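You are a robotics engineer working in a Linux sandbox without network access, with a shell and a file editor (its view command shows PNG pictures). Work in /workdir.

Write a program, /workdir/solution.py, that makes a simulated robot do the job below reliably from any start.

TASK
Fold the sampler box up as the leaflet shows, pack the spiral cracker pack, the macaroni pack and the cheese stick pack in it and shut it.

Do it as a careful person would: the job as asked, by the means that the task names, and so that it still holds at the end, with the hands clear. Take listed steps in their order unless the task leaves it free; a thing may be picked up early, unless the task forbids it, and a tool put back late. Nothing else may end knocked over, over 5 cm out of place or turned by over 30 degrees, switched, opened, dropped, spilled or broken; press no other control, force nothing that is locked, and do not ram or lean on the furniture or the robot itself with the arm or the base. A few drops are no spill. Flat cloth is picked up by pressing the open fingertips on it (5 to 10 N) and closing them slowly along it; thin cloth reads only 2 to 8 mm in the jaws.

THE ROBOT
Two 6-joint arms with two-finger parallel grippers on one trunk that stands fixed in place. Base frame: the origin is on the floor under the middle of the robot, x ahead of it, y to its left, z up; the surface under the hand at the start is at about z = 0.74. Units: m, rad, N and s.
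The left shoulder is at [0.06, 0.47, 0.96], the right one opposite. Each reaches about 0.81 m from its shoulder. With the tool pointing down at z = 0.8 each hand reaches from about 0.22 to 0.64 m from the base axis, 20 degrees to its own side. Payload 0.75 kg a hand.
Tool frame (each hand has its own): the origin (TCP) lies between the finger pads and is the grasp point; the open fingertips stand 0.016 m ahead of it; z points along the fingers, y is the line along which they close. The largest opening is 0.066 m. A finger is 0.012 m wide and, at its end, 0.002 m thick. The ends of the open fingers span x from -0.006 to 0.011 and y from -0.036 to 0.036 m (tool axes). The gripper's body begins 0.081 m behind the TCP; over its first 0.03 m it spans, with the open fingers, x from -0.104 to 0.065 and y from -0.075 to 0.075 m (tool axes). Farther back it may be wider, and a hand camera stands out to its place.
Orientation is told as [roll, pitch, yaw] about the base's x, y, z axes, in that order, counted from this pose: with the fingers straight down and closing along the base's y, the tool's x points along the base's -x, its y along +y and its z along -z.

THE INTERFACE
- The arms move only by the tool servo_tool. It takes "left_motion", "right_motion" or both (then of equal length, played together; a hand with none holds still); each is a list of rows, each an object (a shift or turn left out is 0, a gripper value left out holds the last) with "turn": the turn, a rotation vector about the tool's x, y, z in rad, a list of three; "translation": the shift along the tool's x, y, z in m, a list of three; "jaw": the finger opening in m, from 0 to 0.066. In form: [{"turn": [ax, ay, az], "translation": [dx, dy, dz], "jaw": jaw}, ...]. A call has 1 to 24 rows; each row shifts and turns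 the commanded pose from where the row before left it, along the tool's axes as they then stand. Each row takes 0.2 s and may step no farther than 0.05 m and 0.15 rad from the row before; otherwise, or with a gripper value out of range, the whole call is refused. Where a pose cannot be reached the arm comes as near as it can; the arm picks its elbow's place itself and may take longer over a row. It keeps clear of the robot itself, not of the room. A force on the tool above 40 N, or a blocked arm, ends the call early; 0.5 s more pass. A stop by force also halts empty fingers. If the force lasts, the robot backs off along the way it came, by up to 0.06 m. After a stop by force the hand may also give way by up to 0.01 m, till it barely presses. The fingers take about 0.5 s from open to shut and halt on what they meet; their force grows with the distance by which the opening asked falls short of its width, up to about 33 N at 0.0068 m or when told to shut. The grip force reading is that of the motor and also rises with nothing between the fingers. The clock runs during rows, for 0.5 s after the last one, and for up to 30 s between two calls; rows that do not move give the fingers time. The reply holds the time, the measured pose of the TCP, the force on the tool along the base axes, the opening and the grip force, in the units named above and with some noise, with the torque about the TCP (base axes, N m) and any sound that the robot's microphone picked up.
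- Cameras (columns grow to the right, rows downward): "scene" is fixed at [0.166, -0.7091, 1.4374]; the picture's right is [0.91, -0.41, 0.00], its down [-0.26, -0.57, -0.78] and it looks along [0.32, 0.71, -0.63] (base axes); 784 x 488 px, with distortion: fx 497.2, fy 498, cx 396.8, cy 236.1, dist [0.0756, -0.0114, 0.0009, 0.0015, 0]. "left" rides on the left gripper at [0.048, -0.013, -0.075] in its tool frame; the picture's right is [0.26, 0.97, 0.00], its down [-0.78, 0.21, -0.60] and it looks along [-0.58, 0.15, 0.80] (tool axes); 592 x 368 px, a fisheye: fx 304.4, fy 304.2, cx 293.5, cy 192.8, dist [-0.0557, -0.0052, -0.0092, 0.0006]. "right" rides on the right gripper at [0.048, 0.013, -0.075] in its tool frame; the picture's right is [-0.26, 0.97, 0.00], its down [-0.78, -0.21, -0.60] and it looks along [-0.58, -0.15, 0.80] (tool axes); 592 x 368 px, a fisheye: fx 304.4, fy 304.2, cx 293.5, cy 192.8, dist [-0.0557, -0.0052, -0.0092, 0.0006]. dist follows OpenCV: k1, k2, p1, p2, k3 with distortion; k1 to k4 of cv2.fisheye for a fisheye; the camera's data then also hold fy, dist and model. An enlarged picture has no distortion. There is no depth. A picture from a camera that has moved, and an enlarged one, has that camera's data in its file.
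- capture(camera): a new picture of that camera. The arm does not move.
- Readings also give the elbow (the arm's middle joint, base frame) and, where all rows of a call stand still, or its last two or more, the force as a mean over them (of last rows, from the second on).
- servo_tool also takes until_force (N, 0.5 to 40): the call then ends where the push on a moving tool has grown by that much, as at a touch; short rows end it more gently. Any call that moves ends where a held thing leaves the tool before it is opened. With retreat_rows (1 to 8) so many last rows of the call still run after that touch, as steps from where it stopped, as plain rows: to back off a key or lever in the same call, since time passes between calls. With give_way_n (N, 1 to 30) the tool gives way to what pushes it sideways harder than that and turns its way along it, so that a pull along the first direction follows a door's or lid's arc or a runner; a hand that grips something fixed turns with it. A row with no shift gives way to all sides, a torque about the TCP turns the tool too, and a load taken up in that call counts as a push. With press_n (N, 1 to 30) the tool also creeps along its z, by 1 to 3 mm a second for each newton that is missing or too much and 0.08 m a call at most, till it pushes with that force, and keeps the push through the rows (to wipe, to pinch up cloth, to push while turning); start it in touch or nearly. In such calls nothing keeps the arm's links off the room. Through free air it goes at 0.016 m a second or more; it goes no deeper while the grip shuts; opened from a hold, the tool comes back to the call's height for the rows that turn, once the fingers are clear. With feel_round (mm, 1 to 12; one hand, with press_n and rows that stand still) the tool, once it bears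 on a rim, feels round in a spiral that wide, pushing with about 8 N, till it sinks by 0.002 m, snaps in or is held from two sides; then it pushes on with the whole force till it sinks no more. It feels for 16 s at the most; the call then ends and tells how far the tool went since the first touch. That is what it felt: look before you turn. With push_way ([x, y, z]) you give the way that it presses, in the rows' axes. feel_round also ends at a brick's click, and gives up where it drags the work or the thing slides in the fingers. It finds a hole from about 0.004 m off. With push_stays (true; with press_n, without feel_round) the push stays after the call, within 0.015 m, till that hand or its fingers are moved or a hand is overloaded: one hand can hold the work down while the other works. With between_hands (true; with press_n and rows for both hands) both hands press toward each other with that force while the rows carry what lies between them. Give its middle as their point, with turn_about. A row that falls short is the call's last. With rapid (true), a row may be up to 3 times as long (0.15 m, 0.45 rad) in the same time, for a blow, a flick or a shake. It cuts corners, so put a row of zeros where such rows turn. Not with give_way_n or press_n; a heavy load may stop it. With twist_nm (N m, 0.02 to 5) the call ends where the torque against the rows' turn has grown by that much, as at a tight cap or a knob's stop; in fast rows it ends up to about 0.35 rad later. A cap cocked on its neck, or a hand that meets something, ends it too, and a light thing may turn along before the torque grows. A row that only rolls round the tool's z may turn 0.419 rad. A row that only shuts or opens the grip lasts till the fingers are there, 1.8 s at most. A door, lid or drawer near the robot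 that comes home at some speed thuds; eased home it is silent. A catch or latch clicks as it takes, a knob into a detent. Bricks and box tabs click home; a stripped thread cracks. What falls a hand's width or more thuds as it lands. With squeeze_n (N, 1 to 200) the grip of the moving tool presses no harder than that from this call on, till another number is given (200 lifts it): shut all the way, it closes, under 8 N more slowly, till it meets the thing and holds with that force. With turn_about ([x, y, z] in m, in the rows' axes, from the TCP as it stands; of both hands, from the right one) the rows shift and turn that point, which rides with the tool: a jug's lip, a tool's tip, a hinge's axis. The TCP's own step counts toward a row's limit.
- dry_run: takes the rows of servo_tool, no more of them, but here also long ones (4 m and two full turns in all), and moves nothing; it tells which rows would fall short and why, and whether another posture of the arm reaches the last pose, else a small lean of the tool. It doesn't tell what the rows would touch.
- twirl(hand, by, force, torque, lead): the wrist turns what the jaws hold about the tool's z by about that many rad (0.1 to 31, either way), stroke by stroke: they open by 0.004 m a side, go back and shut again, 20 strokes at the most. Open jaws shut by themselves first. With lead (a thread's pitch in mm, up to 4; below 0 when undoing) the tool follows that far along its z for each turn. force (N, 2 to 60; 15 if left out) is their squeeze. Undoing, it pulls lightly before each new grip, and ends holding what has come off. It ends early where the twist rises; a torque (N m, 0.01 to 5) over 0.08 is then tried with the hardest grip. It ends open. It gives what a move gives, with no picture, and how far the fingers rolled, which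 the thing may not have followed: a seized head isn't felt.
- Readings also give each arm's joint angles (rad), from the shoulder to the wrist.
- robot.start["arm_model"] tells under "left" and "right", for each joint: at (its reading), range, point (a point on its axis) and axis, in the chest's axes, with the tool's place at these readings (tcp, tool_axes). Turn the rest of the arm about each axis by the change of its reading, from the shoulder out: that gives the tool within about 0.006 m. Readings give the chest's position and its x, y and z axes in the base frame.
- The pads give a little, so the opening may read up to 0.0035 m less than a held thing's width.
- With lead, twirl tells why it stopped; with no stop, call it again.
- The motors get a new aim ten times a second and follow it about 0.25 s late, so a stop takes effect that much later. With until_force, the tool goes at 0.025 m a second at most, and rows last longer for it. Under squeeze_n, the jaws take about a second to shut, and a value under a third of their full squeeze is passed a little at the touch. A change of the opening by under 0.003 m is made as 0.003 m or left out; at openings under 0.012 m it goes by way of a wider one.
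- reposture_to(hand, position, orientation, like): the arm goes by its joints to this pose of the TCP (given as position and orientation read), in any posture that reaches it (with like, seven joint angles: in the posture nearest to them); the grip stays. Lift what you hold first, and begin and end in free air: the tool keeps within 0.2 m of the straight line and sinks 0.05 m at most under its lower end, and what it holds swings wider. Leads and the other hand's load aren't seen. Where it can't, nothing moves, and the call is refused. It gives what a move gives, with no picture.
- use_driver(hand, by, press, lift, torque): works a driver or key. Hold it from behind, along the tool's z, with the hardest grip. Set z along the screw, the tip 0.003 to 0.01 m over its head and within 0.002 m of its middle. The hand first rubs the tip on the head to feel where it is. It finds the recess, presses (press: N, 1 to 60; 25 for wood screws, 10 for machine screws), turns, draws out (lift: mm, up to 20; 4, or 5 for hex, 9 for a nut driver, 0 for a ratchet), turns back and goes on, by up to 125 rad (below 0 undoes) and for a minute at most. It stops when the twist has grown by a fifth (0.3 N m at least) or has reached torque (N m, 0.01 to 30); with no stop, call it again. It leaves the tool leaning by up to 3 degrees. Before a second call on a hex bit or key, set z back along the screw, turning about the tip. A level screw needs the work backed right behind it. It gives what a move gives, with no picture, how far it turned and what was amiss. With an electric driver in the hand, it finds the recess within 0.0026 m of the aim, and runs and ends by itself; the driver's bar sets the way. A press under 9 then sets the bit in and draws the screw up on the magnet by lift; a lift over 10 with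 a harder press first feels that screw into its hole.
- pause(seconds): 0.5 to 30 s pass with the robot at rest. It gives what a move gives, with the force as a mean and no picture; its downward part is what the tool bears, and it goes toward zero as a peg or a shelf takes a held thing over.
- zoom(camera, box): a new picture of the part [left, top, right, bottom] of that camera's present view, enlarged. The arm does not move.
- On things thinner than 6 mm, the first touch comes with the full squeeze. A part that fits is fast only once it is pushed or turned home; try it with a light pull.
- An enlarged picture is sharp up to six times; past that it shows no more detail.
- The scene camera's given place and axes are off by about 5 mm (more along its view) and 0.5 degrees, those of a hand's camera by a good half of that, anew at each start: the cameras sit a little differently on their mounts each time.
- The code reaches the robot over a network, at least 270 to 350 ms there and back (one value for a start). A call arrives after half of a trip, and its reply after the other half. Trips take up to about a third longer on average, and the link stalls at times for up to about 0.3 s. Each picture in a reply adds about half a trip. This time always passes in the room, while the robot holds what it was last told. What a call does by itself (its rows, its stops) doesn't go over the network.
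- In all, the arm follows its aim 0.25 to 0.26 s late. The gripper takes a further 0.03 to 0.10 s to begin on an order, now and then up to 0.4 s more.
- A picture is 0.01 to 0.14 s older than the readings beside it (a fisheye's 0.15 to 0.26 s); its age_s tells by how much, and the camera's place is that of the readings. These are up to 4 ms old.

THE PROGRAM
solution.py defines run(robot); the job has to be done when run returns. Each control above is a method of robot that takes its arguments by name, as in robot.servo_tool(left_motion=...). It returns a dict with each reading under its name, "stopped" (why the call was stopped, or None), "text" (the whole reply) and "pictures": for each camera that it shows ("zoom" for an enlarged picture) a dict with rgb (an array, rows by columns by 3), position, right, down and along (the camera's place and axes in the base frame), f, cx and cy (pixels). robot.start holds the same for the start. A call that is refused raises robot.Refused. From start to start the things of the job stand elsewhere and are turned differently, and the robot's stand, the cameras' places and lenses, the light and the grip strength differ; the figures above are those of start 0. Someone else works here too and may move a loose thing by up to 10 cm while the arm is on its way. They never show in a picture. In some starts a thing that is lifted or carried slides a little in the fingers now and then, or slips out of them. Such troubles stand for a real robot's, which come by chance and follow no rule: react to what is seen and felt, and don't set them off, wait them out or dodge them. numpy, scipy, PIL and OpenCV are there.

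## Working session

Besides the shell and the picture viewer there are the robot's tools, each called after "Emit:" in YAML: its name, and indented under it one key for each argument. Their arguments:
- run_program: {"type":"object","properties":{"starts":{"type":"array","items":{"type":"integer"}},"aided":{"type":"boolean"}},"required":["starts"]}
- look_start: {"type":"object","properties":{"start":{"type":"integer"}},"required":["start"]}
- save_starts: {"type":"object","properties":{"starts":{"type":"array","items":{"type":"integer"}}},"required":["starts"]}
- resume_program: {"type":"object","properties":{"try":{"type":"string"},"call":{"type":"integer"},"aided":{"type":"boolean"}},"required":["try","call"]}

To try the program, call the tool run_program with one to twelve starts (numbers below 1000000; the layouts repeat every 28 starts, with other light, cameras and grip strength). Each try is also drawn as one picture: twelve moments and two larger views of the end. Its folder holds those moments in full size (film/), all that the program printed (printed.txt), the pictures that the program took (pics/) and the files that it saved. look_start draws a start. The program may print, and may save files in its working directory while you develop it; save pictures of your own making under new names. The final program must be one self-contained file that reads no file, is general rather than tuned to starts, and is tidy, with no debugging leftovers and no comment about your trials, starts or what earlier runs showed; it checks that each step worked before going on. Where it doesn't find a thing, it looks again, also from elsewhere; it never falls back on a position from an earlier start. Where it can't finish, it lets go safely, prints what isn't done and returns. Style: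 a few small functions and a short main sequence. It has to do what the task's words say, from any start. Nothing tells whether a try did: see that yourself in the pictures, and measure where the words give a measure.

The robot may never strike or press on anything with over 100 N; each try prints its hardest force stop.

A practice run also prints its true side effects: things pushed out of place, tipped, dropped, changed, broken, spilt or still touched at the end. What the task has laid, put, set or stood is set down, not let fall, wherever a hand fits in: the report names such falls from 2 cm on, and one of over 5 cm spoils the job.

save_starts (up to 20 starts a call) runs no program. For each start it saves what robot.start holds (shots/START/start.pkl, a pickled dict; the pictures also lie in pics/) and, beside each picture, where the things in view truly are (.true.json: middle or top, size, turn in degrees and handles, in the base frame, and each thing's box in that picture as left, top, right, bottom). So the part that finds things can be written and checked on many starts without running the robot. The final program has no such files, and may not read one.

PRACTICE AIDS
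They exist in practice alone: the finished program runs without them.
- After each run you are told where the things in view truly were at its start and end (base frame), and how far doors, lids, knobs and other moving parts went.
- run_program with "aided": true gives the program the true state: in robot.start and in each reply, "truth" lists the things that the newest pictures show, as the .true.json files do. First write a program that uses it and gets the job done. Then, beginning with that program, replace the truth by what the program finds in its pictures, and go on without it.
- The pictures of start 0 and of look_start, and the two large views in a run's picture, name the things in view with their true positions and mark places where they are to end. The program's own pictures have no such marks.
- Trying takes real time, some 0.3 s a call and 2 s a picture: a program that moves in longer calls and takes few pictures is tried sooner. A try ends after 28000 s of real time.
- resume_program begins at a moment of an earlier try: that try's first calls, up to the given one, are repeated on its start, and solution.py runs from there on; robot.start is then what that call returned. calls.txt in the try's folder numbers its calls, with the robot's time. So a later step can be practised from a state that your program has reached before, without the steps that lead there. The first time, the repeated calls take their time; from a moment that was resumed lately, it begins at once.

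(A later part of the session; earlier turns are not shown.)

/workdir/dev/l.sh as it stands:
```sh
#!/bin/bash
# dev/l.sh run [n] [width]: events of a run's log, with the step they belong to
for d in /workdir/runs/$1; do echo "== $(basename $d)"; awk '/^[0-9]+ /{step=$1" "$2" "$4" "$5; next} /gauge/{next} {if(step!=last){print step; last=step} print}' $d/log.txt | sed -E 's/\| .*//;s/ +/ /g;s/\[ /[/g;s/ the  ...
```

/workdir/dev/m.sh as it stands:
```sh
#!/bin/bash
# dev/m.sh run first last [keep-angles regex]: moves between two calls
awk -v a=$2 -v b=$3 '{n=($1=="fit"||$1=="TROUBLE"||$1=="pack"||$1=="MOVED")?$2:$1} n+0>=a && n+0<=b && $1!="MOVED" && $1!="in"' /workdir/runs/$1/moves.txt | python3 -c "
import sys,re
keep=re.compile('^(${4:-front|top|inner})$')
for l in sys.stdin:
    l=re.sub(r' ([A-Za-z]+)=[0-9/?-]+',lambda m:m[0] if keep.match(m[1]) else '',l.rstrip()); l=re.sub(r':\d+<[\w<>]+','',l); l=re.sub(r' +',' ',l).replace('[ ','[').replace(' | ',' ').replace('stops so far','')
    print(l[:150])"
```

Emit:
run_program:
  starts: [30,31,33,34,36,37,38,40]
  aided: true

```text
start 30: the program ran to its end; ended at 460 s after 216 calls; force stops 0; side effects: sampler is still touched; picture: runs/074_start30/film.png
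truly, at the start (base frame, m): sampler box middle [0.416, 0.107, 0.741], turned 174.0 degrees; spiral cracker pack middle [0.521, 0.359, 0.754], turned 42.0 degrees; sampler box inside top [0.416, 0.105, 0.743], turned 174.0 degrees; macaroni pack middle [0.348, 0.376, 0.754], turned 84.0 degrees; cheese stick pack middle [0.416, -0.406, 0.754], turned 28.0 degrees; sampler box right front ear middle [0.316, 0.226, 0.741], turned to -0.0 degrees (shut 90.0, open 0.0); sampler box inner wall middle [0.434, 0.27, 0.741], turned to -0.0 degrees (shut 90.0, open 0.0); sampler box wall top middle [0.431, 0.242, 0.741], turned to -0.0 degrees (shut 90.0, open 0.0); sampler box front wall middle [0.428, 0.213, 0.741], turned to -0.0 degrees (shut 90.0, open 0.0); sampler box right back ear middle [0.293, 0.013, 0.741], turned to 0.0 degrees (shut 90.0, open 0.0); sampler box right lid wing middle [0.292, -0.093, 0.741], turned to 0.0 degrees (shut 90.0, open 0.0); sampler box right side middle [0.304, 0.119, 0.741], turned to 0.0 degrees (shut 90.0, open 0.0); sampler box back wall middle [0.404, 0.0, 0.741], turned to -0.0 degrees (shut 90.0, open 0.0); sampler box lid middle [0.393, -0.101, 0.741], turned to 0.0 degrees (shut 90.0, open 0.0); sampler box left front ear middle [0.539, 0.201, 0.741], turned to -0.0 degrees (shut 90.0, open 0.0); sampler box lid flap middle [0.383, -0.198, 0.741], turned to 0.0 degrees (shut 90.0, open 0.0)
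truly, at the end (base frame, m): sampler box middle [0.371, 0.044, 0.741], turned -177.0 degrees; spiral cracker pack middle [0.521, 0.359, 0.754], turned 42.0 degrees; sampler box inside top [0.371, 0.043, 0.743], turned -177.0 degrees; macaroni pack middle [0.348, 0.376, 0.754], turned 84.0 degrees; cheese stick pack middle [0.416, -0.406, 0.754], turned 28.0 degrees; sampler box back wall middle [0.377, -0.063, 0.742], turned to 0.5 degrees (shut 90.0, open 0.0); sampler box right front ear middle [0.257, 0.138, 0.764], turned to -41.5 degrees (shut 90.0, open 0.0); sampler box left side middle [0.455, 0.049, 0.767], turned to 95.4 degrees (shut 90.0, open 0.0); sampler box right side middle [0.282, 0.039, 0.767], turned to 82.8 degrees (shut 90.0, open 0.0); sampler box left back ear middle [0.48, -0.049, 0.769], turned to -44.3 degrees (shut 90.0, open 0.0); sampler box right back ear middle [0.268, -0.061, 0.764], turned to -41.3 degrees (shut 90.0, open 0.0); sampler box lid middle [0.382, -0.165, 0.742], turned to -0.5 degrees (shut 90.0, open 0.0); sampler box front wall middle [0.366, 0.151, 0.742], turned to 0.3 degrees (shut 90.0, open 0.0); sampler box wall top middle [0.364, 0.18, 0.742], turned to -0.1 degrees (shut 90.0, open 0.0); sampler box inner wall middle [0.363, 0.209, 0.742], turned to 0.1 degrees (shut 90.0, open 0.0); sampler box left front ear middle [0.47, 0.149, 0.769], turned to -44.3 degrees (shut 90.0, open 0.0)
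truly, parts that move: sampler box right front ear turns from 90 (shut) to 0 (open) degrees: -0 at the start, -74.8 to -0 on the way, -41.5 at the end; sampler box inner wall turns from 90 (shut) to 0 (open) degrees: -0 at the start, -0 to 0.2 on the way, 0.1 at the end; sampler box wall top turns from 90 (shut) to 0 (open) degrees: -0 at the start, -0.1 to -0 on the way, -0.1 at the end; sampler box front wall turns from 90 (shut) to 0 (open) degrees: -0 at the start, -0 to 0.4 on the way, 0.3 at the end; sampler box right back ear turns from 90 (shut) to 0 (open) degrees: 0 at the start, -74.8 to 0.1 on the way, -41.3 at the end; sampler box right lid wing turns from 90 (shut) to 0 (open) degrees: 0 at the start, 0 to 0.3 on the way, 0.2 at the end; sampler box right side turns from 90 (shut) to 0 (open) degrees: 0 at the start, 0 to 159.8 on the way, 82.8 at the end; sampler box back wall turns from 90 (shut) to 0 (open) degrees: -0 at the start, -0.1 to 0.5 on the way, 0.5 at the end
stopped an arm fell short of its pose

start 31: the program ran to its end; ended at 827 s after 350 calls; force stops 0; side effects: sampler inner is still touched; picture: runs/074_start31/film.png
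truly, at the start (base frame, m): sampler box middle [0.459, 0.007, 0.741], turned 175.0 degrees; spiral cracker pack middle [0.48, 0.269, 0.754], turned 117.0 degrees; sampler box inside top [0.459, 0.005, 0.743], turned 175.0 degrees; macaroni pack middle [0.611, 0.24, 0.754], turned 41.0 degrees; cheese stick pack middle [0.573, -0.493, 0.754], turned -37.0 degrees; sampler box right lid wing middle [0.339, -0.196, 0.741], turned to 0.0 degrees (shut 90.0, open 0.0); sampler box right back ear middle [0.338, -0.09, 0.741], turned to 0.0 degrees (shut 90.0, open 0.0); sampler box lid middle [0.44, -0.202, 0.741], turned to 0.0 degrees (shut 90.0, open 0.0); sampler box back wall middle [0.45, -0.1, 0.741], turned to -0.0 degrees (shut 90.0, open 0.0); sampler box right front ear middle [0.357, 0.124, 0.741], turned to -0.0 degrees (shut 90.0, open 0.0); sampler box right side middle [0.347, 0.017, 0.741], turned to 0.0 degrees (shut 90.0, open 0.0); sampler box lid flap middle [0.432, -0.299, 0.741], turned to 0.0 degrees (shut 90.0, open 0.0); sampler box wall top middle [0.471, 0.142, 0.741], turned to -0.0 degrees (shut 90.0, open 0.0); sampler box inner wall middle [0.474, 0.171, 0.741], turned to -0.0 degrees (shut 90.0, open 0.0); sampler box front wall middle [0.469, 0.114, 0.741], turned to -0.0 degrees (shut 90.0, open 0.0); sampler box left lid wing middle [0.541, -0.214, 0.741], turned to 0.0 degrees (shut 90.0, open 0.0)
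truly, at the end (base frame, m): sampler box middle [0.384, 0.031, 0.742], turned 180.0 degrees; spiral cracker pack middle [0.49, 0.337, 0.754], turned 118.0 degrees; sampler box inside top [0.384, 0.029, 0.744], turned 180.0 degrees; macaroni pack middle [0.611, 0.24, 0.754], turned 41.0 degrees; cheese stick pack middle [0.573, -0.493, 0.754], turned -37.0 degrees; sampler box inner wall middle [0.385, 0.196, 0.741], turned to 1.2 degrees (shut 90.0, open 0.0); sampler box wall top middle [0.385, 0.167, 0.741], turned to 0.3 degrees (shut 90.0, open 0.0); sampler box front wall middle [0.385, 0.138, 0.742], turned to -1.8 degrees (shut 90.0, open 0.0); sampler box right front ear middle [0.328, 0.108, 0.767], turned to 92.8 degrees (shut 90.0, open 0.0); sampler box left front ear middle [0.441, 0.107, 0.767], turned to 93.6 degrees (shut 90.0, open 0.0); sampler box left back ear middle [0.441, -0.046, 0.766], turned to 93.9 degrees (shut 90.0, open 0.0); sampler box right back ear middle [0.327, -0.045, 0.766], turned to 94.1 degrees (shut 90.0, open 0.0); sampler box back wall middle [0.384, -0.076, 0.742], turned to 0.4 degrees (shut 90.0, open 0.0); sampler box left side middle [0.47, 0.03, 0.768], turned to 91.9 degrees (shut 90.0, open 0.0); sampler box right side middle [0.299, 0.031, 0.768], turned to 91.9 degrees (shut 90.0, open 0.0); sampler box lid middle [0.383, -0.178, 0.742], turned to -0.0 degrees (shut 90.0, open 0.0)
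truly, parts that move: sampler box right lid wing turns from 90 (shut) to 0 (open) degrees: 0 at the start, 0 to 0.2 on the way, 0.1 at the end; sampler box right back ear turns from 90 (shut) to 0 (open) degrees: 0 at the start, -75 to 159.1 on the way, 94.1 at the end; sampler box lid turns from 90 (shut) to 0 (open) degrees: 0 at the start, -0.4 to 4.7 on the way, -0 at the end; sampler box back wall turns from 90 (shut) to 0 (open) degrees: -0 at the start, -5.9 to 1.8 on the way, 0.4 at the end; sampler box right front ear turns from 90 (shut) to 0 (open) degrees: -0 at the start, -75.1 to 157.2 on the way, 92.8 at the end; sampler box right side turns from 90 (shut) to 0 (open) degrees: 0 at the start, 0 to 159.9 on the way, 91.9 at the end; sampler box lid flap turns from 90 (shut) to 0 (open) degrees: 0 at the start, 0 to 0.3 on the way, 0.2 at the end; sampler box wall top turns from 90 (shut) to 0 (open) degrees: -0 at the start, -0.7 to 2.2 on the way, 0.3 at the end
stopped the near back ear stands at 72 degrees

start 33: the program ran to its end; ended at 1254 s after 584 calls; force stops 0; side effects: none; picture: runs/074_start33/film.png
truly, at the start (base frame, m): sampler box middle [0.452, 0.143, 0.741], turned 174.0 degrees; spiral cracker pack middle [0.49, 0.549, 0.754], turned 75.0 degrees; sampler box inside top [0.452, 0.141, 0.743], turned 174.0 degrees; macaroni pack middle [0.518, 0.401, 0.754], turned -160.0 degrees; cheese stick pack middle [0.518, -0.262, 0.754], turned -4.0 degrees; sampler box right lid wing middle [0.33, -0.059, 0.741], turned to 0.0 degrees (shut 90.0, open 0.0); sampler box right back ear middle [0.33, 0.047, 0.741], turned to 0.0 degrees (shut 90.0, open 0.0); sampler box inner wall middle [0.468, 0.306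, 0.741], turned to -0.0 degrees (shut 90.0, open 0.0); sampler box right front ear middle [0.351, 0.261, 0.741], turned to -0.0 degrees (shut 90.0, open 0.0); sampler box wall top middle [0.465, 0.278, 0.741], turned to -0.0 degrees (shut 90.0, open 0.0); sampler box lid middle [0.431, -0.066, 0.741], turned to 0.0 degrees (shut 90.0, open 0.0); sampler box back wall middle [0.441, 0.036, 0.741], turned to -0.0 degrees (shut 90.0, open 0.0); sampler box front wall middle [0.462, 0.249, 0.741], turned to -0.0 degrees (shut 90.0, open 0.0); sampler box right side middle [0.34, 0.154, 0.741], turned to 0.0 degrees (shut 90.0, open 0.0); sampler box lid flap middle [0.422, -0.163, 0.741], turned to 0.0 degrees (shut 90.0, open 0.0); sampler box left front ear middle [0.574, 0.239, 0.741], turned to -0.0 degrees (shut 90.0, open 0.0)
truly, at the end (base frame, m): sampler box middle [0.401, 0.04, 0.741], turned -179.0 degrees; sampler box inside top [0.401, 0.038, 0.743], turned -179.0 degrees; sampler box wall top middle [0.4, 0.118, 0.792], turned to 93.0 degrees (shut 90.0, open 0.0); sampler box front wall middle [0.4, 0.122, 0.767], turned to 89.5 degrees (shut 90.0, open 0.0); sampler box inner wall middle [0.4, 0.115, 0.767], turned to 86.2 degrees (shut 90.0, open 0.0); sampler box lid flap middle [0.4, 0.11, 0.769], turned to 86.5 degrees (shut 90.0, open 0.0)
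truly, parts that move: sampler box right lid wing turns from 90 (shut) to 0 (open) degrees: 0 at the start, 0 to 172 on the way, 97.1 at the end; sampler box right back ear turns from 90 (shut) to 0 (open) degrees: 0 at the start, -76.4 to 158.9 on the way, 90.3 at the end; sampler box inner wall turns from 90 (shut) to 0 (open) degrees: -0 at the start, -0 to 133.2 on the way, 86.2 at the end; sampler box right front ear turns from 90 (shut) to 0 (open) degrees: -0 at the start, -76.5 to 157.8 on the way, 89.6 at the end; sampler box wall top turns from 90 (shut) to 0 (open) degrees: -0 at the start, -0.6 to 95 on the way, 93 at the end; sampler box lid turns from 90 (shut) to 0 (open) degrees: 0 at the start, -1.6 to 93.3 on the way, 93.3 at the end; sampler box back wall turns from 90 (shut) to 0 (open) degrees: -0 at the start, -8.4 to 90.6 on the way, 87.6 at the end; sampler box front wall turns from 90 (shut) to 0 (open) degrees: -0 at the start, -7.4 to 90.6 on the way, 89.5 at the end
done

start 34: the program ran to its end; ended at 1122 s after 521 calls; force stops 0; side effects: none; picture: runs/074_start34/film.png
truly, at the start (base frame, m): sampler box middle [0.385, 0.039, 0.741], turned 160.0 degrees; spiral cracker pack middle [0.582, 0.267, 0.754], turned -46.0 degrees; sampler box inside top [0.385, 0.037, 0.743], turned 160.0 degrees; macaroni pack middle [0.48, 0.376, 0.754], turned 177.0 degrees; cheese stick pack middle [0.398, -0.479, 0.754], turned 118.0 degrees; sampler box right back ear middle [0.243, -0.022, 0.741], turned to 0.0 degrees (shut 90.0, open 0.0); sampler box back wall middle [0.348, -0.062, 0.741], turned to -0.0 degrees (shut 90.0, open 0.0); sampler box right lid wing middle [0.216, -0.125, 0.741], turned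 to 0.0 degrees (shut 90.0, open 0.0); sampler box lid middle [0.312, -0.157, 0.741], turned to -0.0 degrees (shut 90.0, open 0.0); sampler box right front ear middle [0.318, 0.179, 0.741], turned to -0.0 degrees (shut 90.0, open 0.0); sampler box inner wall middle [0.443, 0.193, 0.741], turned to -0.0 degrees (shut 90.0, open 0.0); sampler box right side middle [0.28, 0.078, 0.741], turned to -0.0 degrees (shut 90.0, open 0.0); sampler box wall top middle [0.433, 0.166, 0.741], turned to -0.0 degrees (shut 90.0, open 0.0); sampler box front wall middle [0.423, 0.139, 0.741], turned to -0.0 degrees (shut 90.0, open 0.0); sampler box lid flap middle [0.278, -0.249, 0.741], turned to 0.0 degrees (shut 90.0, open 0.0); sampler box left lid wing middle [0.407, -0.196, 0.741], turned to 0.0 degrees (shut 90.0, open 0.0)
truly, at the end (base frame, m): sampler box middle [0.393, 0.024, 0.741], turned 178.0 degrees; sampler box inside top [0.393, 0.023, 0.743], turned 178.0 degrees; sampler box wall top middle [0.396, 0.103, 0.792], turned to 92.6 degrees (shut 90.0, open 0.0); sampler box front wall middle [0.396, 0.106, 0.767], turned to 89.5 degrees (shut 90.0, open 0.0); sampler box inner wall middle [0.396, 0.099, 0.767], turned to 86.5 degrees (shut 90.0, open 0.0); sampler box lid flap middle [0.396, 0.094, 0.767], turned to 85.8 degrees (shut 90.0, open 0.0)
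truly, parts that move: sampler box right back ear turns from 90 (shut) to 0 (open) degrees: 0 at the start, -76.4 to 158.6 on the way, 89.5 at the end; sampler box back wall turns from 90 (shut) to 0 (open) degrees: -0 at the start, -4.2 to 90.6 on the way, 87.6 at the end; sampler box right lid wing turns from 90 (shut) to 0 (open) degrees: 0 at the start, 0 to 172 on the way, 95.9 at the end; sampler box lid turns from 90 (shut) to 0 (open) degrees: -0 at the start, -1.5 to 93.9 on the way, 93.9 at the end; sampler box right front ear turns from 90 (shut) to 0 (open) degrees: -0 at the start, -76.5 to 159.9 on the way, 89.6 at the end; sampler box inner wall turns from 90 (shut) to 0 (open) degrees: -0 at the start, -0 to 131.1 on the way, 86.5 at the end; sampler box right side turns from 90 (shut) to 0 (open) degrees: -0 at the start, -0 to 160.3 on the way, 91.4 at the end; sampler box wall top turns from 90 (shut) to 0 (open) degrees: -0 at the start, -0.8 to 94.9 on the way, 92.6 at the end
done

start 36: the program ran to its end; ended at 1160 s after 520 calls; force stops 0; side effects: none; picture: runs/074_start36/film.png
truly, at the start (base frame, m): sampler box middle [0.348, 0.095, 0.741], turned 167.0 degrees; spiral cracker pack middle [0.516, 0.351, 0.754], turned -19.0 degrees; sampler box inside top [0.347, 0.093, 0.743], turned 167.0 degrees; macaroni pack middle [0.402, 0.356, 0.754], turned 22.0 degrees; cheese stick pack middle [0.45, -0.382, 0.754], turned -127.0 degrees; sampler box back wall middle [0.324, -0.01, 0.741], turned to -0.0 degrees (shut 90.0, open 0.0); sampler box lid middle [0.301, -0.109, 0.741], turned to -0.0 degrees (shut 90.0, open 0.0); sampler box left back ear middle [0.433, -0.034, 0.741], turned to 0.0 degrees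 (shut 90.0, open 0.0); sampler box left lid wing middle [0.4, -0.135, 0.741], turned to 0.0 degrees (shut 90.0, open 0.0); sampler box right back ear middle [0.215, 0.015, 0.741], turned to 0.0 degrees (shut 90.0, open 0.0); sampler box right lid wing middle [0.201, -0.09, 0.741], turned to 0.0 degrees (shut 90.0, open 0.0); sampler box leaflet middle [0.592, 0.058, 0.89], turned -91.0 degrees; sampler box left side middle [0.457, 0.07, 0.741], turned to 0.0 degrees (shut 90.0, open 0.0); sampler box lid flap middle [0.279, -0.204, 0.741], turned to 0.0 degrees (shut 90.0, open 0.0); sampler box right side middle [0.238, 0.119, 0.741], turned to -0.0 degrees (shut 90.0, open 0.0); sampler box inner wall middle [0.384, 0.255, 0.741], turned to -0.0 degrees (shut 90.0, open 0.0)
truly, at the end (base frame, m): sampler box inside top [0.389, 0.019, 0.743], turned 178.0 degrees; sampler box wall top middle [0.391, 0.099, 0.792], turned to 92.9 degrees (shut 90.0, open 0.0); sampler box front wall middle [0.391, 0.102, 0.767], turned to 89.5 degrees (shut 90.0, open 0.0); sampler box inner wall middle [0.391, 0.095, 0.767], turned to 86.3 degrees (shut 90.0, open 0.0); sampler box lid flap middle [0.391, 0.091, 0.77], turned to 86.7 degrees (shut 90.0, open 0.0); sampler box back wall middle [0.386, -0.062, 0.767], turned to 87.6 degrees (shut 90.0, open 0.0)
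truly, parts that move: sampler box back wall turns from 90 (shut) to 0 (open) degrees: -0 at the start, -6.2 to 90.6 on the way, 87.6 at the end; sampler box lid turns from 90 (shut) to 0 (open) degrees: -0 at the start, -1.2 to 93 on the way, 93 at the end; sampler box left back ear turns from 90 (shut) to 0 (open) degrees: 0 at the start, -78.9 to 158.6 on the way, 93.8 at the end; sampler box left lid wing turns from 90 (shut) to 0 (open) degrees: 0 at the start, 0 to 172 on the way, 97.6 at the end; sampler box right back ear turns from 90 (shut) to 0 (open) degrees: 0 at the start, -74.9 to 155.8 on the way, 89.5 at the end; sampler box right lid wing turns from 90 (shut) to 0 (open) degrees: 0 at the start, 0 to 172 on the way, 97.4 at the end; sampler box left side turns from 90 (shut) to 0 (open) degrees: 0 at the start, 0 to 161.1 on the way, 91.4 at the end; sampler box lid flap turns from 90 (shut) to 0 (open) degrees: 0 at the start, 0 to 104.7 on the way, 86.7 at the end
done

start 37: the program ran to its end; ended at 1429 s after 628 calls; force stops 0; side effects: none; picture: runs/074_start37/film.png
truly, at the start (base frame, m): sampler box middle [0.387, 0.097, 0.741], turned 165.0 degrees; spiral cracker pack middle [0.551, 0.375, 0.754], turned -70.0 degrees; sampler box inside top [0.387, 0.095, 0.743], turned 165.0 degrees; macaroni pack middle [0.376, 0.387, 0.754], turned -83.0 degrees; cheese stick pack middle [0.485, -0.405, 0.754], turned 74.0 degrees; sampler box back wall middle [0.359, -0.007, 0.741], turned to -0.0 degrees (shut 90.0, open 0.0); sampler box lid middle [0.333, -0.105, 0.741], turned to 0.0 degrees (shut 90.0, open 0.0); sampler box right back ear middle [0.251, 0.023, 0.741], turned to 0.0 degrees (shut 90.0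, open 0.0); sampler box left back ear middle [0.468, -0.035, 0.741], turned to 0.0 degrees (shut 90.0, open 0.0); sampler box right front ear middle [0.307, 0.23, 0.741], turned to -0.0 degrees (shut 90.0, open 0.0); sampler box right lid wing middle [0.234, -0.082, 0.741], turned to 0.0 degrees (shut 90.0, open 0.0); sampler box left lid wing middle [0.43, -0.135, 0.741], turned to 0.0 degrees (shut 90.0, open 0.0); sampler box wall top middle [0.422, 0.228, 0.741], turned to -0.0 degrees (shut 90.0, open 0.0); sampler box front wall middle [0.415, 0.201, 0.741], turned to -0.0 degrees (shut 90.0, open 0.0); sampler box inner wall middle [0.429, 0.256, 0.741], turned to -0.0 degrees (shut 90.0, open 0.0); sampler box leaflet middle [0.634, 0.015, 0.89], turned -94.0 degrees
truly, at the end (base frame, m): sampler box middle [0.393, 0.153, 0.741], turned 179.0 degrees; spiral cracker pack middle [0.451, 0.155, 0.757], turned -3.0 degrees; sampler box inside top [0.393, 0.152, 0.743], turned 179.0 degrees; macaroni pack middle [0.34, 0.156, 0.757], turned -1.0 degrees; cheese stick pack middle [0.394, 0.133, 0.757], turned 177.0 degrees; sampler box lid flap middle [0.389, -0.077, 0.9], turned to -6.2 degrees (shut 90.0, open 0.0); sampler box lid middle [0.39, -0.02, 0.821], turned to 36.9 degrees (shut 90.0, open 0.0); sampler box right lid wing middle [0.306, -0.004, 0.835], turned to 84.8 degrees (shut 90.0, open 0.0); sampler box left lid wing middle [0.469, -0.007, 0.835], turned to 98.1 degrees (shut 90.0, open 0.0); sampler box back wall middle [0.391, 0.047, 0.75], turned to 18.7 degrees (shut 90.0, open 0.0); sampler box right back ear middle [0.334, 0.078, 0.766], turned to 93.5 degrees (shut 90.0, open 0.0); sampler box left back ear middle [0.449, 0.076,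 0.766], turned to 93.9 degrees (shut 90.0, open 0.0); sampler box leaflet middle [0.634, 0.015, 0.89], turned -94.0 degrees; sampler box right side middle [0.307, 0.155, 0.767], turned to 91.5 degrees (shut 90.0, open 0.0); sampler box left side middle [0.479, 0.152, 0.767], turned to 91.5 degrees (shut 90.0, open 0.0); sampler box wall top middle [0.394, 0.232, 0.792], turned to 90.9 degrees (shut 90.0, open 0.0)
truly, parts that move: sampler box back wall turns from 90 (shut) to 0 (open) degrees: -0 at the start, -5 to 90.6 on the way, 18.7 at the end; sampler box lid turns from 90 (shut) to 0 (open) degrees: 0 at the start, -1.4 to 91.3 on the way, 36.9 at the end; sampler box right back ear turns from 90 (shut) to 0 (open) degrees: 0 at the start, -72.7 to 158.7 on the way, 93.5 at the end; sampler box left back ear turns from 90 (shut) to 0 (open) degrees: 0 at the start, -78.6 to 159.5 on the way, 93.9 at the end; sampler box right front ear turns from 90 (shut) to 0 (open) degrees: -0 at the start, -72.8 to 159.3 on the way, 89.6 at the end; sampler box right lid wing turns from 90 (shut) to 0 (open) degrees: 0 at the start, 0 to 172 on the way, 84.8 at the end; sampler box left lid wing turns from 90 (shut) to 0 (open) degrees: 0 at the start, 0 to 172 on the way, 98.1 at the end; sampler box wall top turns from 90 (shut) to 0 (open) degrees: -0 at the start, -0.3 to 94.2 on the way, 90.9 at the end
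stopped the box cannot be made out

start 38: the program ran to its end; ended at 1258 s after 572 calls; force stops 0; side effects: none; picture: runs/074_start38/film.png
truly, at the start (base frame, m): sampler box middle [0.435, 0.093, 0.741], turned -167.0 degrees; spiral cracker pack middle [0.624, 0.341, 0.754], turned -168.0 degrees; sampler box inside top [0.435, 0.091, 0.743], turned -167.0 degrees; macaroni pack middle [0.443, 0.378, 0.754], turned -162.0 degrees; cheese stick pack middle [0.38, -0.331, 0.754], turned 163.0 degrees; sampler box inner wall middle [0.398, 0.253, 0.741], turned to -0.0 degrees (shut 90.0, open 0.0); sampler box wall top middle [0.404, 0.226, 0.741], turned to -0.0 degrees (shut 90.0, open 0.0); sampler box front wall middle [0.411, 0.197, 0.741], turned to -0.0 degrees (shut 90.0, open 0.0); sampler box right front ear middle [0.301, 0.173, 0.741], turned to -0.0 degrees (shut 90.0, open 0.0); sampler box left front ear middle [0.52, 0.223, 0.741], turned to -0.0 degrees (shut 90.0, open 0.0); sampler box right back ear middle [0.349, -0.036, 0.741], turned to 0.0 degrees (shut 90.0, open 0.0); sampler box right side middle [0.325, 0.068, 0.741], turned to 0.0 degrees (shut 90.0, open 0.0); sampler box left side middle [0.544, 0.118, 0.741], turned to 0.0 degrees (shut 90.0, open 0.0); sampler box right lid wing middle [0.383, -0.137, 0.741], turned to 0.0 degrees (shut 90.0, open 0.0); sampler box back wall middle [0.458, -0.012, 0.741], turned to -0.0 degrees (shut 90.0, open 0.0); sampler box lid middle [0.481, -0.111, 0.741], turned to 0.0 degrees (shut 90.0, open 0.0)
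truly, at the end (base frame, m): sampler box middle [0.402, 0.018, 0.741], turned 180.0 degrees; sampler box inside top [0.402, 0.016, 0.743], turned 180.0 degrees; sampler box wall top middle [0.402, 0.096, 0.792], turned to 92.7 degrees (shut 90.0, open 0.0); sampler box front wall middle [0.402, 0.099, 0.767], turned to 89.5 degrees (shut 90.0, open 0.0); sampler box inner wall middle [0.402, 0.092, 0.767], turned to 86.5 degrees (shut 90.0, open 0.0); sampler box lid flap middle [0.402, 0.088, 0.767], turned to 85.8 degrees (shut 90.0, open 0.0); sampler box back wall middle [0.401, -0.065, 0.767], turned to 87.7 degrees (shut 90.0, open 0.0)
truly, parts that move: sampler box inner wall turns from 90 (shut) to 0 (open) degrees: -0 at the start, -0 to 138.6 on the way, 86.5 at the end; sampler box wall top turns from 90 (shut) to 0 (open) degrees: -0 at the start, -0.4 to 94.8 on the way, 92.7 at the end; sampler box front wall turns from 90 (shut) to 0 (open) degrees: -0 at the start, -4.8 to 90.6 on the way, 89.5 at the end; sampler box right front ear turns from 90 (shut) to 0 (open) degrees: -0 at the start, -75.7 to 157.6 on the way, 89.6 at the end; sampler box left front ear turns from 90 (shut) to 0 (open) degrees: -0 at the start, -78.3 to 156.4 on the way, 89.6 at the end; sampler box right back ear turns from 90 (shut) to 0 (open) degrees: 0 at the start, -75.7 to 156.7 on the way, 89.5 at the end; sampler box right side turns from 90 (shut) to 0 (open) degrees: 0 at the start, 0 to 160.1 on the way, 91.4 at the end; sampler box left side turns from 90 (shut) to 0 (open) degrees: 0 at the start, 0 to 160.8 on the way, 91.4 at the end
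done

start 40: the program ran to its end; ended at 1158 s after 521 calls; force stops 0; side effects: none; picture: runs/074_start40/film.png
truly, at the start (base frame, m): sampler box middle [0.395, 0.148, 0.741], turned -177.0 degrees; spiral cracker pack middle [0.578, 0.425, 0.754], turned -36.0 degrees; sampler box inside top [0.395, 0.146, 0.743], turned -177.0 degrees; macaroni pack middle [0.415, 0.44, 0.754], turned -98.0 degrees; cheese stick pack middle [0.515, -0.332, 0.754], turned 9.0 degrees; sampler box inner wall middle [0.387, 0.312, 0.741], turned to -0.0 degrees (shut 90.0, open 0.0); sampler box wall top middle [0.388, 0.284, 0.741], turned to -0.0 degrees (shut 90.0, open 0.0); sampler box front wall middle [0.39, 0.255, 0.741], turned to -0.0 degrees (shut 90.0, open 0.0); sampler box right lid wing middle [0.304, -0.069, 0.741], turned to 0.0 degrees (shut 90.0, open 0.0); sampler box left front ear middle [0.502, 0.26, 0.741], turned to -0.0 degrees (shut 90.0, open 0.0); sampler box right back ear middle [0.288, 0.036, 0.741], turned to 0.0 degrees (shut 90.0, open 0.0); sampler box right front ear middle [0.278, 0.25, 0.741], turned to -0.0 degrees (shut 90.0, open 0.0); sampler box lid middle [0.405, -0.061, 0.741], turned to 0.0 degrees (shut 90.0, open 0.0); sampler box back wall middle [0.4, 0.041, 0.741], turned to -0.0 degrees (shut 90.0, open 0.0); sampler box lid flap middle [0.41, -0.159, 0.741], turned to 0.0 degrees (shut 90.0, open 0.0); sampler box right side middle [0.283, 0.142, 0.741], turned to 0.0 degrees (shut 90.0, open 0.0)
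truly, at the end (base frame, m): sampler box inside top [0.393, 0.029, 0.743], turned 179.0 degrees; sampler box wall top middle [0.394, 0.109, 0.792], turned to 92.4 degrees (shut 90.0, open 0.0); sampler box front wall middle [0.394, 0.113, 0.767], turned to 89.5 degrees (shut 90.0, open 0.0); sampler box inner wall middle [0.394, 0.106, 0.767], turned to 86.8 degrees (shut 90.0, open 0.0); sampler box lid flap middle [0.394, 0.101, 0.77], turned to 86.9 degrees (shut 90.0, open 0.0)
truly, parts that move: sampler box inner wall turns from 90 (shut) to 0 (open) degrees: -0 at the start, -0 to 131.5 on the way, 86.8 at the end; sampler box wall top turns from 90 (shut) to 0 (open) degrees: -0 at the start, -0.5 to 94.7 on the way, 92.4 at the end; sampler box front wall turns from 90 (shut) to 0 (open) degrees: -0 at the start, -8.7 to 90.7 on the way, 89.5 at the end; sampler box right lid wing turns from 90 (shut) to 0 (open) degrees: 0 at the start, 0 to 172 on the way, 97.6 at the end; sampler box left front ear turns from 90 (shut) to 0 (open) degrees: -0 at the start, -78.3 to 156.3 on the way, 89.6 at the end; sampler box right back ear turns from 90 (shut) to 0 (open) degrees: 0 at the start, -76.4 to 159.6 on the way, 90.3 at the end; sampler box right front ear turns from 90 (shut) to 0 (open) degrees: -0 at the start, -76.4 to 156.9 on the way, 89.6 at the end; sampler box lid turns from 90 (shut) to 0 (open) degrees: 0 at the start, -1.4 to 92.8 on the way, 92.8 at the end
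done
```

```bash
cd /workdir; dev/l.sh '074_start*' 16 170
```

```text
== 074_start30
3 fold near side
 TROUBLE 128 an arm fell short of its pose bear<pinch<break_in<stand_up<fold_side:1342 
 fit 179 inspect<check 0.5 m94 w0.00 m93 w0.00 err [0.2 -1.8 -0.1] N=80/94 Nf=-40/-42 Nb=-33/-42
 TROUBLE 179 near side stands at 80 degrees check<fold_side:1351 
 fit 188 inspect 0.4 m104 w0.01 m104 w0.01 err [0.1 -0.9 0. ] N=74/94 Nb=-33/-42
 fit 191 locate<hold FAIL m8 w0.00 err [0.1 -0.9 0. ] N=74/94 Nb=-33/-42
 fit 194 inspect<locate 0.6 m98 w0.04 m98 w0.04 err [0.2 -0.5 -0.2] N=73/94 Nb=-33/-42
 fit 200 locate<stand_up FAIL m30 w0.58 err [0.7 -0.2 -0.2] N=73/94 Nb=-33/-42
 fit 203 inspect<locate FAIL m110 w0.17 m103 w0.14 err [0.4 -0.5 -0.2] N=73/94 Nb=-33/-42
 fit 205 inspect<locate FAIL m87 w0.27 m87 w0.27 err [0.4 -0.6 -0.2] N=73/94 Nb=-33/-42
 fit 207 inspect<locate 0.5 m75 w0.00 m75 w0.00 err [1.2 -2.2 -0.1] N=73/94 Nb=-33/-42
 TROUBLE 210 an arm fell short of its pose settle<stand_up<fold_side:1342 
STOPPED 216 an arm fell short of its pose
== 074_start31
2 fold far side
 MOVED 56 spiral cracker pack pick_up<set_aside<clear_way [0.484 0.275 0.754] [0.514 0.325 0.754] -5 seen at 55
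 pack 56 spiral pick_up:1204 err [-18. -32. 0.] 4.8 0.70
7 fold near back
 TROUBLE 242 near back ear stands at 75 degrees check<fold_ear:1376 
 TROUBLE 265 near back ear stands at -12 degrees check<fold_ear:1376 
 TROUBLE 285 fingers missed near back ear close_on<fold_ear:1371 
 TROUBLE 310 near back ear stands at 75 degrees check<fold_ear:1376 
 TROUBLE 327 fingers missed near back ear close_on<fold_ear:1371 
 TROUBLE 350 near back ear stands at 72 degrees check<fold_ear:1376 
STOPPED 350 near back ear stands at 72 degrees
== 074_start33
1 find packs @46
 pack 54 spiral find_pack:958 err [-4. -10.7 0. ] -35.9 0.62
17 shut lid @559
 fit 581 inspect<shut_lid 0.4 m208 w0.11 m211 w0.11 err [-0.6 3.5 -0.2] back=82/88 lid=97/93 flap=87?/86
END @584 t=1254 real=1212 Ff=90 Nf=90 front=90 top=93 inner=86 flap=86 (410,39,0.7)
== 074_start34
1 find packs @44
 pack 55 cheese find_pack:958 err [-12.2 32.5 0. ] 80.7 0.61
11 fold far wing
 fit 358 inspect<check 0.3 m119 w0.00 m119 w0.00 err [-0.9 0.5 0.1] Nb=87/95 Fw=97/98
15 put cheese stick
 MOVED 442 cheese stick pack pick_up<put_in [0.398 -0.479 0.754] [0.362 -0.457 0.754] -4 seen at 441
 MOVED 443 cheese stick pack settle<pick_up<put_in [0.362 -0.457 0.754] [0.313 -0.427 0.754] -3 seen at 442
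 TROUBLE 445 fingers missed cheese stick pack close_on<pick_up<put_in:1312 
17 shut lid @494
 fit 518 inspect<shut_lid 0.3 m219 w0.00 m218 w0.00 err [-1.4 4.3 -0.1] back=81/88 lid=97/94 flap=87?/86
END @521 t=1121 real=1087 Ff=90 Nf=90 Nb=90 front=90 top=93 inner=86 flap=86 (391,24,-1.9)
== 074_start36
9 roll inner wall
 fit 271 locate<press_tabs_home 0.6 m78 w0.00 err [0.6 3.9 -0.3] Nb=93?/92
17 shut lid @495
END @520 t=1160 real=1108 Ff=90 Nf=90 Nb=90 front=90 top=93 inner=86 back=88 flap=87 (396,20,-1.6)
== 074_start37
3 fold near side
 fit 115 locate<hold 2.1 m26 w0.00 err [0.7 -0.9 1.8] 
 fit 121 locate<stand_up FAIL m38 w0.32 err [-4.7 -4.7 1.8] 
 fit 124 inspect<locate 0.6 m70 w0.00 m72 w0.00 err [-5.1 0. 1. ] 
 fit 133 locate<break_in FAIL m19 w0.27 err [-7.5 -1.4 1.2] N=10?/8
 fit 136 inspect<locate 0.7 m83 w0.00 m83 w0.00 err [-5.5 -0.7 0.9] N=10/9
 fit 146 locate<break_in FAIL m19 w0.28 err [-6.7 -2.5 0.9] N=20?/14
 fit 149 inspect<locate 0.3 m89 w0.00 m85 w0.00 err [-0.1 -1.1 0. ] N=19/11
12 fold near wing
 fit 394 locate<stand_up FAIL m35 w0.22 err [-0.4 -0.1 -0.1] 
17 shut lid @515
 fit 538 inspect<shut_lid 0.3 m173 w0.04 m169 w0.03 err [0.6 4.5 -0.3] back=56/- lid=46/56 flap=77/19
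 TROUBLE 538 lid stands open by 78 degrees shut_lid:1595 
 fit 543 inspect FAIL m89 w0.13 m6 w0.16 err [0.5 4.8 -0.3] lid=46/56 flap=77/19
 fit 545 inspect FAIL m128 w0.16 m127 w0.16 err [-0.1 4.4 -0.3] lid=46/56 flap=77/19
 fit 547 inspect FAIL m116 w0.17 m61 w0.25 err [0.4 4.8 -0.3] lid=46/56 flap=77/19
== 074_start38
3 fold near side
 fit 163 locate<break_in FAIL m16 w0.29 err [0.8 0.9 0.6] N=10?/9
9 roll inner wall
 fit 299 locate<press_tabs_home 0.6 m67 w0.02 err [-3.6 1.9 1.3] Nb=93?/92
17 shut lid @545
 MOVED 559 spiral cracker pack tuck_flap<shut_lid [0.455 0.015 0.757] [0.453 0. 0.757] -1 seen at 558
 MOVED 559 cheese stick pack tuck_flap<shut_lid [0.405 0.023 0.757] [0.404 0.008 0.757] 0 seen at 558
END @572 t=1258 real=1228 Ff=90 Nf=90 Nb=90 front=90 top=93 inner=86 back=88 flap=86 (401,21,0.2)
== 074_start40
8 raise front wall
 fit 253 locate<break_in 1.1 m43 w0.00 err [3.8 0. 0.1] Nb=93?/94 inner=18/18
9 roll inner wall
 fit 272 locate<press_tabs_home 0.4 m74 w0.00 err [-0.4 3.8 -0. ] Nb=93?/94
12 fold near wing
 fit 377 locate<stand_up FAIL m43 w0.15 err [0.6 -0.7 0. ] 
17 shut lid @497
 fit 518 inspect<shut_lid 0.3 m216 w0.00 m215 w0.00 err [0.5 4.5 -0.1] back=81/88 lid=97/93 flap=87?/87
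END @521 t=1158 real=1116 Ff=90 Nf=90 front=90 top=92 inner=87 flap=87 (391,29,-0.9)
```

```bash
cd /workdir; grep gauge runs/074_start*/log.txt | cut -c6-; dev/m.sh 074_start30 104 135 'N'; grep -n "short" runs/074_start30/calls.txt | head -5 | cut -c1-300; head -c 600 runs/074_start30/stops.txt
```

```text
074_start30/log.txt:  gauge [2.9 0.7 0.1] edge 0.26 [-0.7  0.6] [ 0.6  -0.22  0.18]
074_start31/log.txt:  gauge [ 3.3 -0.2  0.2] edge 0.308 [-0.75  0.55] [ 0.642 -0.308  0.104]
074_start33/log.txt:  gauge [ 9.7 -1.4 -0.1] edge 0.316 [-0.6   0.69] [0.66  0.052 0.232]
074_start34/log.txt:  gauge [-2.5 -0.2  0.3] edge 0.256 [-0.75  0.55] [ 0.59  -0.268  0.144]
074_start36/log.txt:  gauge [ 6.6 -1.   0.1] edge 0.216 [-0.7  0.6] [ 0.556 -0.008  0.264]
074_start37/log.txt:  gauge [-3.2 -0.1  0.1] edge 0.254 [-0.65  0.65] [ 0.594 -0.012  0.224]
074_start38/log.txt:  gauge [-1.5  3.2  0.3] edge 0.306 [-0.64  0.65] [ 0.648 -0.228  0.196]
074_start40/log.txt:  gauge [-2.2 -1.7 -0.1] edge 0.256 [-0.65  0.65] [ 0.592 -0.028  0.212]
104 pinch l[104 45 18] e[1 0 1] F[11 -9 15] w52.4 g8 (384,38,-0.3)
105 pinch l[109 48 42] e[1 2 2] F[2 -1 -4] w65.7 g0 (383,39,0.1)
 fit 106 locate 1.1 m47 w0.00 err [-0.1 1. -0.3]
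107 stand_up l[112 44 14] e[1 -1 5] F[-7 7 1] w65.7 g0 (383,39,0.1)
108 settle l[111 45 9] e[0 0 -0] F[-7 5 1] w65.7 g0 (383,39,0.1)
109 stand_up l[59 46 38] e[4 1 1] F[9 -6 -0] w65.9 g1 (382,39,0.3)
110 fold_side l[29 46 29] e[10 1 8] F[4 -1 15] w65.7 g0 (382,39,0.3)
111 fold_side l[24 46 23] e[5 1 2] F[5 1 21] w65.9 g2 (382,39,0.3)
112 fold_side l[22 46 18] e[3 1 -3] F[10 -4 20] w65.9 g1 (382,39,0.3)
114 ease_back l[62 45 78] e[-2 0 -4] F[0 -1 -2] w65.7 g0 (382,39,0.2)
115 lift l[62 47 90] e[-0 1 -5] F[1 -0 -2] w65.7 g0 (382,39,0.2)
116 travel l[13 36 129] e[-2 -0 -1] F[5 -5 -2] w65.7 g0 (382,39,0.2)
 fit 117 inspect 0.4 m134 w0.00 m133 w0.00 err [0.9 -0.1 0. ]
118 travel l[-109 46 71] e[3 1 1] F[-3 5 1] w65.7 g0 (382,39,0.2)
 fit 119 locate 0.8 m48 w0.00 err [0.4 -1.3 0.5]
120 pinch l[-109 47 9] e[2 2 0] F[1 -0 1] w65.7 g0 (382,39,0.3)
121 settle l[-111 45 9] e[0 0 -0] F[1 -0 2] w65.7 g0 (382,39,0.3)
122 bear l[-111 47 2] e[0 2 -0] F[-1 4 34] w65.2 g0 (382,39,0.2)
123 pinch l[-107 46 2] e[0 1 -0] F[-5 9 32] w57.5 g10 (382,39,0.2)
124 pinch l[-104 47 15] e[-0 2 -0] F[-6 10 31] w55.7 g10 N=31 (382,39,0.2)
125 pinch l[-108 47 35] e[1 -0 -2] F[1 -2 -4] w64.7 g0 N=10 (382,39,0.2)
 fit 126 locate 1.1 m45 w0.00 err [-0.1 -1.4 0.3] N=8/10
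127 pinch l[-112 45 9] e[-1 -0 0] F[0 -1 1] w64.7 g0 N=10 (382,39,0.2)
128 bear l[-113 46 2] e[0 0 0] F[-1 2 28] w64.5 g0 N=10 (382,39,0.2)
 TROUBLE 128 an arm fell short of its pose bear:1342 N=10
129 withdraw l[-112 46 2] e[0 0 -0] F[-1 2 30] w64.5 g0 N=10 (382,39,0.2)
130 withdraw l[-127 71 12] e[-13 20 -30] F[2 -4 -3] w64.7 g0 N=10 (382,39,0.1)
131 lift l[-130 75 9] e[0 0 0] F[0 -1 2] w64.7 g0 N=10 (382,39,0.1)
132 withdraw l[-130 76 8] e[1 1 -1] F[-0 -1 2] w64.7 g0 N=10 (382,39,0.1)
133 withdraw l[-130 82 43] e[-1 4 -6] F[-1 0 -3] w64.7 g0 N=10 (382,39,0.1)
134 lift l[-131 87 88] e[-0 5 -7] F[-1 0 -3] w64.7 g0 N=10 (382,39,0.1)
135 travel l[-82 384 258] e[-3 1 -2] F[4 -2 1] w64.7 g0 N=10 (382,39,0.1)head: cannot open 'runs/074_start30/stops.txt' for reading: No such file or directory
```

```bash
cd /workdir; dev/m.sh 074_start30 160 216 'N' | grep -v "travel\|settle"; sed -n '128p;210p' runs/074_start30/calls.txt | cut -c1-300; ls runs/074_start30
```

```text
 fit 160 locate 1.1 m46 w0.00 err [-0.7 -0.8 0.1] N=12/15
161 pinch l[-112 46 9] e[-1 1 0] F[1 -0 1] w65.5 g0 N=15 (383,40,0.1)
165 bear l[-111 45 2] e[0 0 -0] F[-1 3 30] w65.5 g0 N=15 (383,40,0.1)
166 pinch l[-105 45 2] e[2 0 -0] F[-3 5 27] w53.8 g10 N=15 (383,40,0.1)
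167 pinch l[-102 45 16] e[1 0 -1] F[-4 4 26] w49.1 g8 N=52 (383,40,0.1)
168 pinch l[-106 44 39] e[-0 -2 -0] F[4 -4 -3] w65.9 g0 N=22 (383,40,0.1)
 fit 169 locate 1.2 m47 w0.00 err [-0.4 -0.4 0.3] N=19/22
170 stand_up l[-112 43 11] e[-1 -2 2] F[1 -0 3] w65.9 g0 N=22 (383,40,0.1)
172 stand_up l[-60 44 37] e[-5 -1 0] F[-8 5 2] w65.9 g0 N=82 (383,40,0.1)
173 fold_side l[-25 44 26] e[-6 -1 5] F[-12 11 20] w65.9 g0 N=143 (383,40,0.1)
174 fold_side l[-20 44 20] e[-1 -1 -1] F[-5 -1 22] w65.9 g0 N=156 (383,40,0.1)
176 ease_back l[-63 46 80] e[1 1 -2] F[0 0 -3] w65.9 g0 N=94 (383,40,0.1)
177 lift l[-62 46 95] e[1 -0 -0] F[-1 0 -3] w65.9 g0 N=94 (383,40,0.1)
 fit 179 inspect 0.5 m94 w0.00 m93 w0.00 err [0.2 -1.8 -0.1] N=80/94
 TROUBLE 179 the near side stands at 80 degrees check:1351 N=94
180 withdraw l[-18 39 130] e[-0 -0 -1] F[4 -4 -1] w65.9 g0 N=94 (383,40,0.1)
181 withdraw l[-20 62 163] e[-2 2 -1] F[3 -3 -1] w65.9 g0 N=94 (383,40,0.1)
183 withdraw r[-0 -49 4] e[0 1 2] F[-1 -1 -2] w37.9 g0 N=94 (383,41,0.1)
184 withdraw r[-2 -64 38] e[-1 -1 -2] F[4 5 -3] w37.9 g0 N=94 (383,41,0.1)
185 lift r[-2 -67 93] e[0 -2 -2] F[-0 -2 -4] w37.9 g0 N=94 (383,41,0.1)
 fit 188 inspect 0.4 m104 w0.01 m104 w0.01 err [0.1 -0.9 0. ] N=74/94
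 fit 191 locate FAIL m8 w0.00 err [0.1 -0.9 0. ] N=74/94
192 lift r[-1 -48 93] e[1 -1 -2] F[1 1 -3] w37.9 g0 N=94 (383,41,0.1)
 fit 194 inspect 0.6 m98 w0.04 m98 w0.04 err [0.2 -0.5 -0.2] N=73/94
196 press r[-0 -49 12] e[-0 1 2] F[0 1 3] w37.9 g0 N=94 (383,41,0.1)
198 bear r[1 -51 3] e[1 -1 -1] F[-3 -3 25] w37.9 g0 N=94 (383,41,0.1)
 fit 200 locate FAIL m30 w0.58 err [0.7 -0.2 -0.2] N=73/94
201 lift l[-111 45 92] e[1 0 -3] F[0 0 -3] w65.9 g0 N=94 (383,41,0.1)
 fit 203 inspect FAIL m110 w0.17 m103 w0.14 err [0.4 -0.5 -0.2] N=73/94
 fit 205 inspect FAIL m87 w0.27 m87 w0.27 err [0.4 -0.6 -0.2] N=73/94
 fit 207 inspect 0.5 m75 w0.00 m75 w0.00 err [1.2 -2.2 -0.1] N=73/94
209 stand_up l[-76 43 26] e[35 -2 17] F[14 -4 12] w65.9 g1 N=149 (383,41,0.2)
211 withdraw l[-82 45 21] e[-4 1 -3] F[18 -5 12] w66.1 g0 N=157 (376,44,2.4)
212 withdraw l[-117 46 51] e[-38 -5 -12] F[4 -7 9] w65.9 g0 N=105 (374,45,3.2)
213 lift l[-123 46 52] e[0 0 0] F[6 -3 23] w65.9 g0 N=98 (374,45,3.2)
214 withdraw l[-126 46 53] e[-3 -0 1] F[6 -3 24] w65.9 g0 N=95 (374,45,3.2)
215 withdraw l[-144 62 67] e[-22 10 -24] F[1 -3 -2] w65.9 g0 N=83 (374,45,3.1)
216 lift l[-155 69 59] e[0 0 0] F[1 0 1] w65.9 g0 N=83 (374,45,3.1)
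128 286.0 s servo_tool
210 451.4 s servo_tool
calls.txt
film
film.png
log.txt
moves.txt
pics
printed.txt
solution.py
step00.pkl
step01.pkl
step02.pkl
step03.pkl
views.pkl
```

```bash
cd /workdir; grep -rhoE ".{0,200}short.{0,250}" runs/*/printed.txt runs/*/stops.txt runs/*/log.txt 2>/dev/null | grep -v "fell short of its pose\|^ *[0-9]" | sort | uniq -c | sort -rn | head -5 | cut -c1-600; grep -rn "short" dev/*.py notes* NOTES* 2>/dev/null | head -5 | cut -c1-200
```

```text
      2 TEXT ["left hand out of reach, approached as far as the arm can: row 1 (row 1: the arm would meet the robot's body; short by 0.01 m and 0.017 rad)"]
      2 TEXT ["left hand out of reach, approached as far as the arm can: row 1 (row 1: the arm would meet the robot's body; short by 0.007 m and 0.0 rad)"]
      1 {'stopped': None, 'text': 'left hand would fall short: row 2 (row 2: joint 2 at its end (1 is at the shoulder); short by 0.291 m and 0.0 rad; no clear posture reaches the last pose from here)', 'left hand would fall short': 'row 2 (row 2: joint 2 at its end (1 is at the shoulder); short by 0.291 m and 0.0 rad; no clear posture reaches the last pose from here)', 'tr
      1 probe [0.35 0.1  0.82] [-0.2  0.   0. ] left hand would fall short: row 2 (row 2: the arm would meet the robot's body; short by 0.062 m and 0.0 rad; no clear posture reaches the last pose from here; it does with the tool turned by [0.367, 0.367, 0.0] rad about the base axes)
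      1 probe [0.35 0.1  0.8 ] [-0.2  0.   0. ] left hand would fall short: row 2 (row 2: the arm would meet the robot's body; short by 0.071 m and 0.0 rad; no clear posture reaches the last pose from here)
dev/core.py:243:            if s.r['stopped'] or 'short' in s.r['text']:
NOTES.md:15:- When the arm falls short (self-collision incl. platform) the robot resets its commanded pose -> must resync cmd.
```

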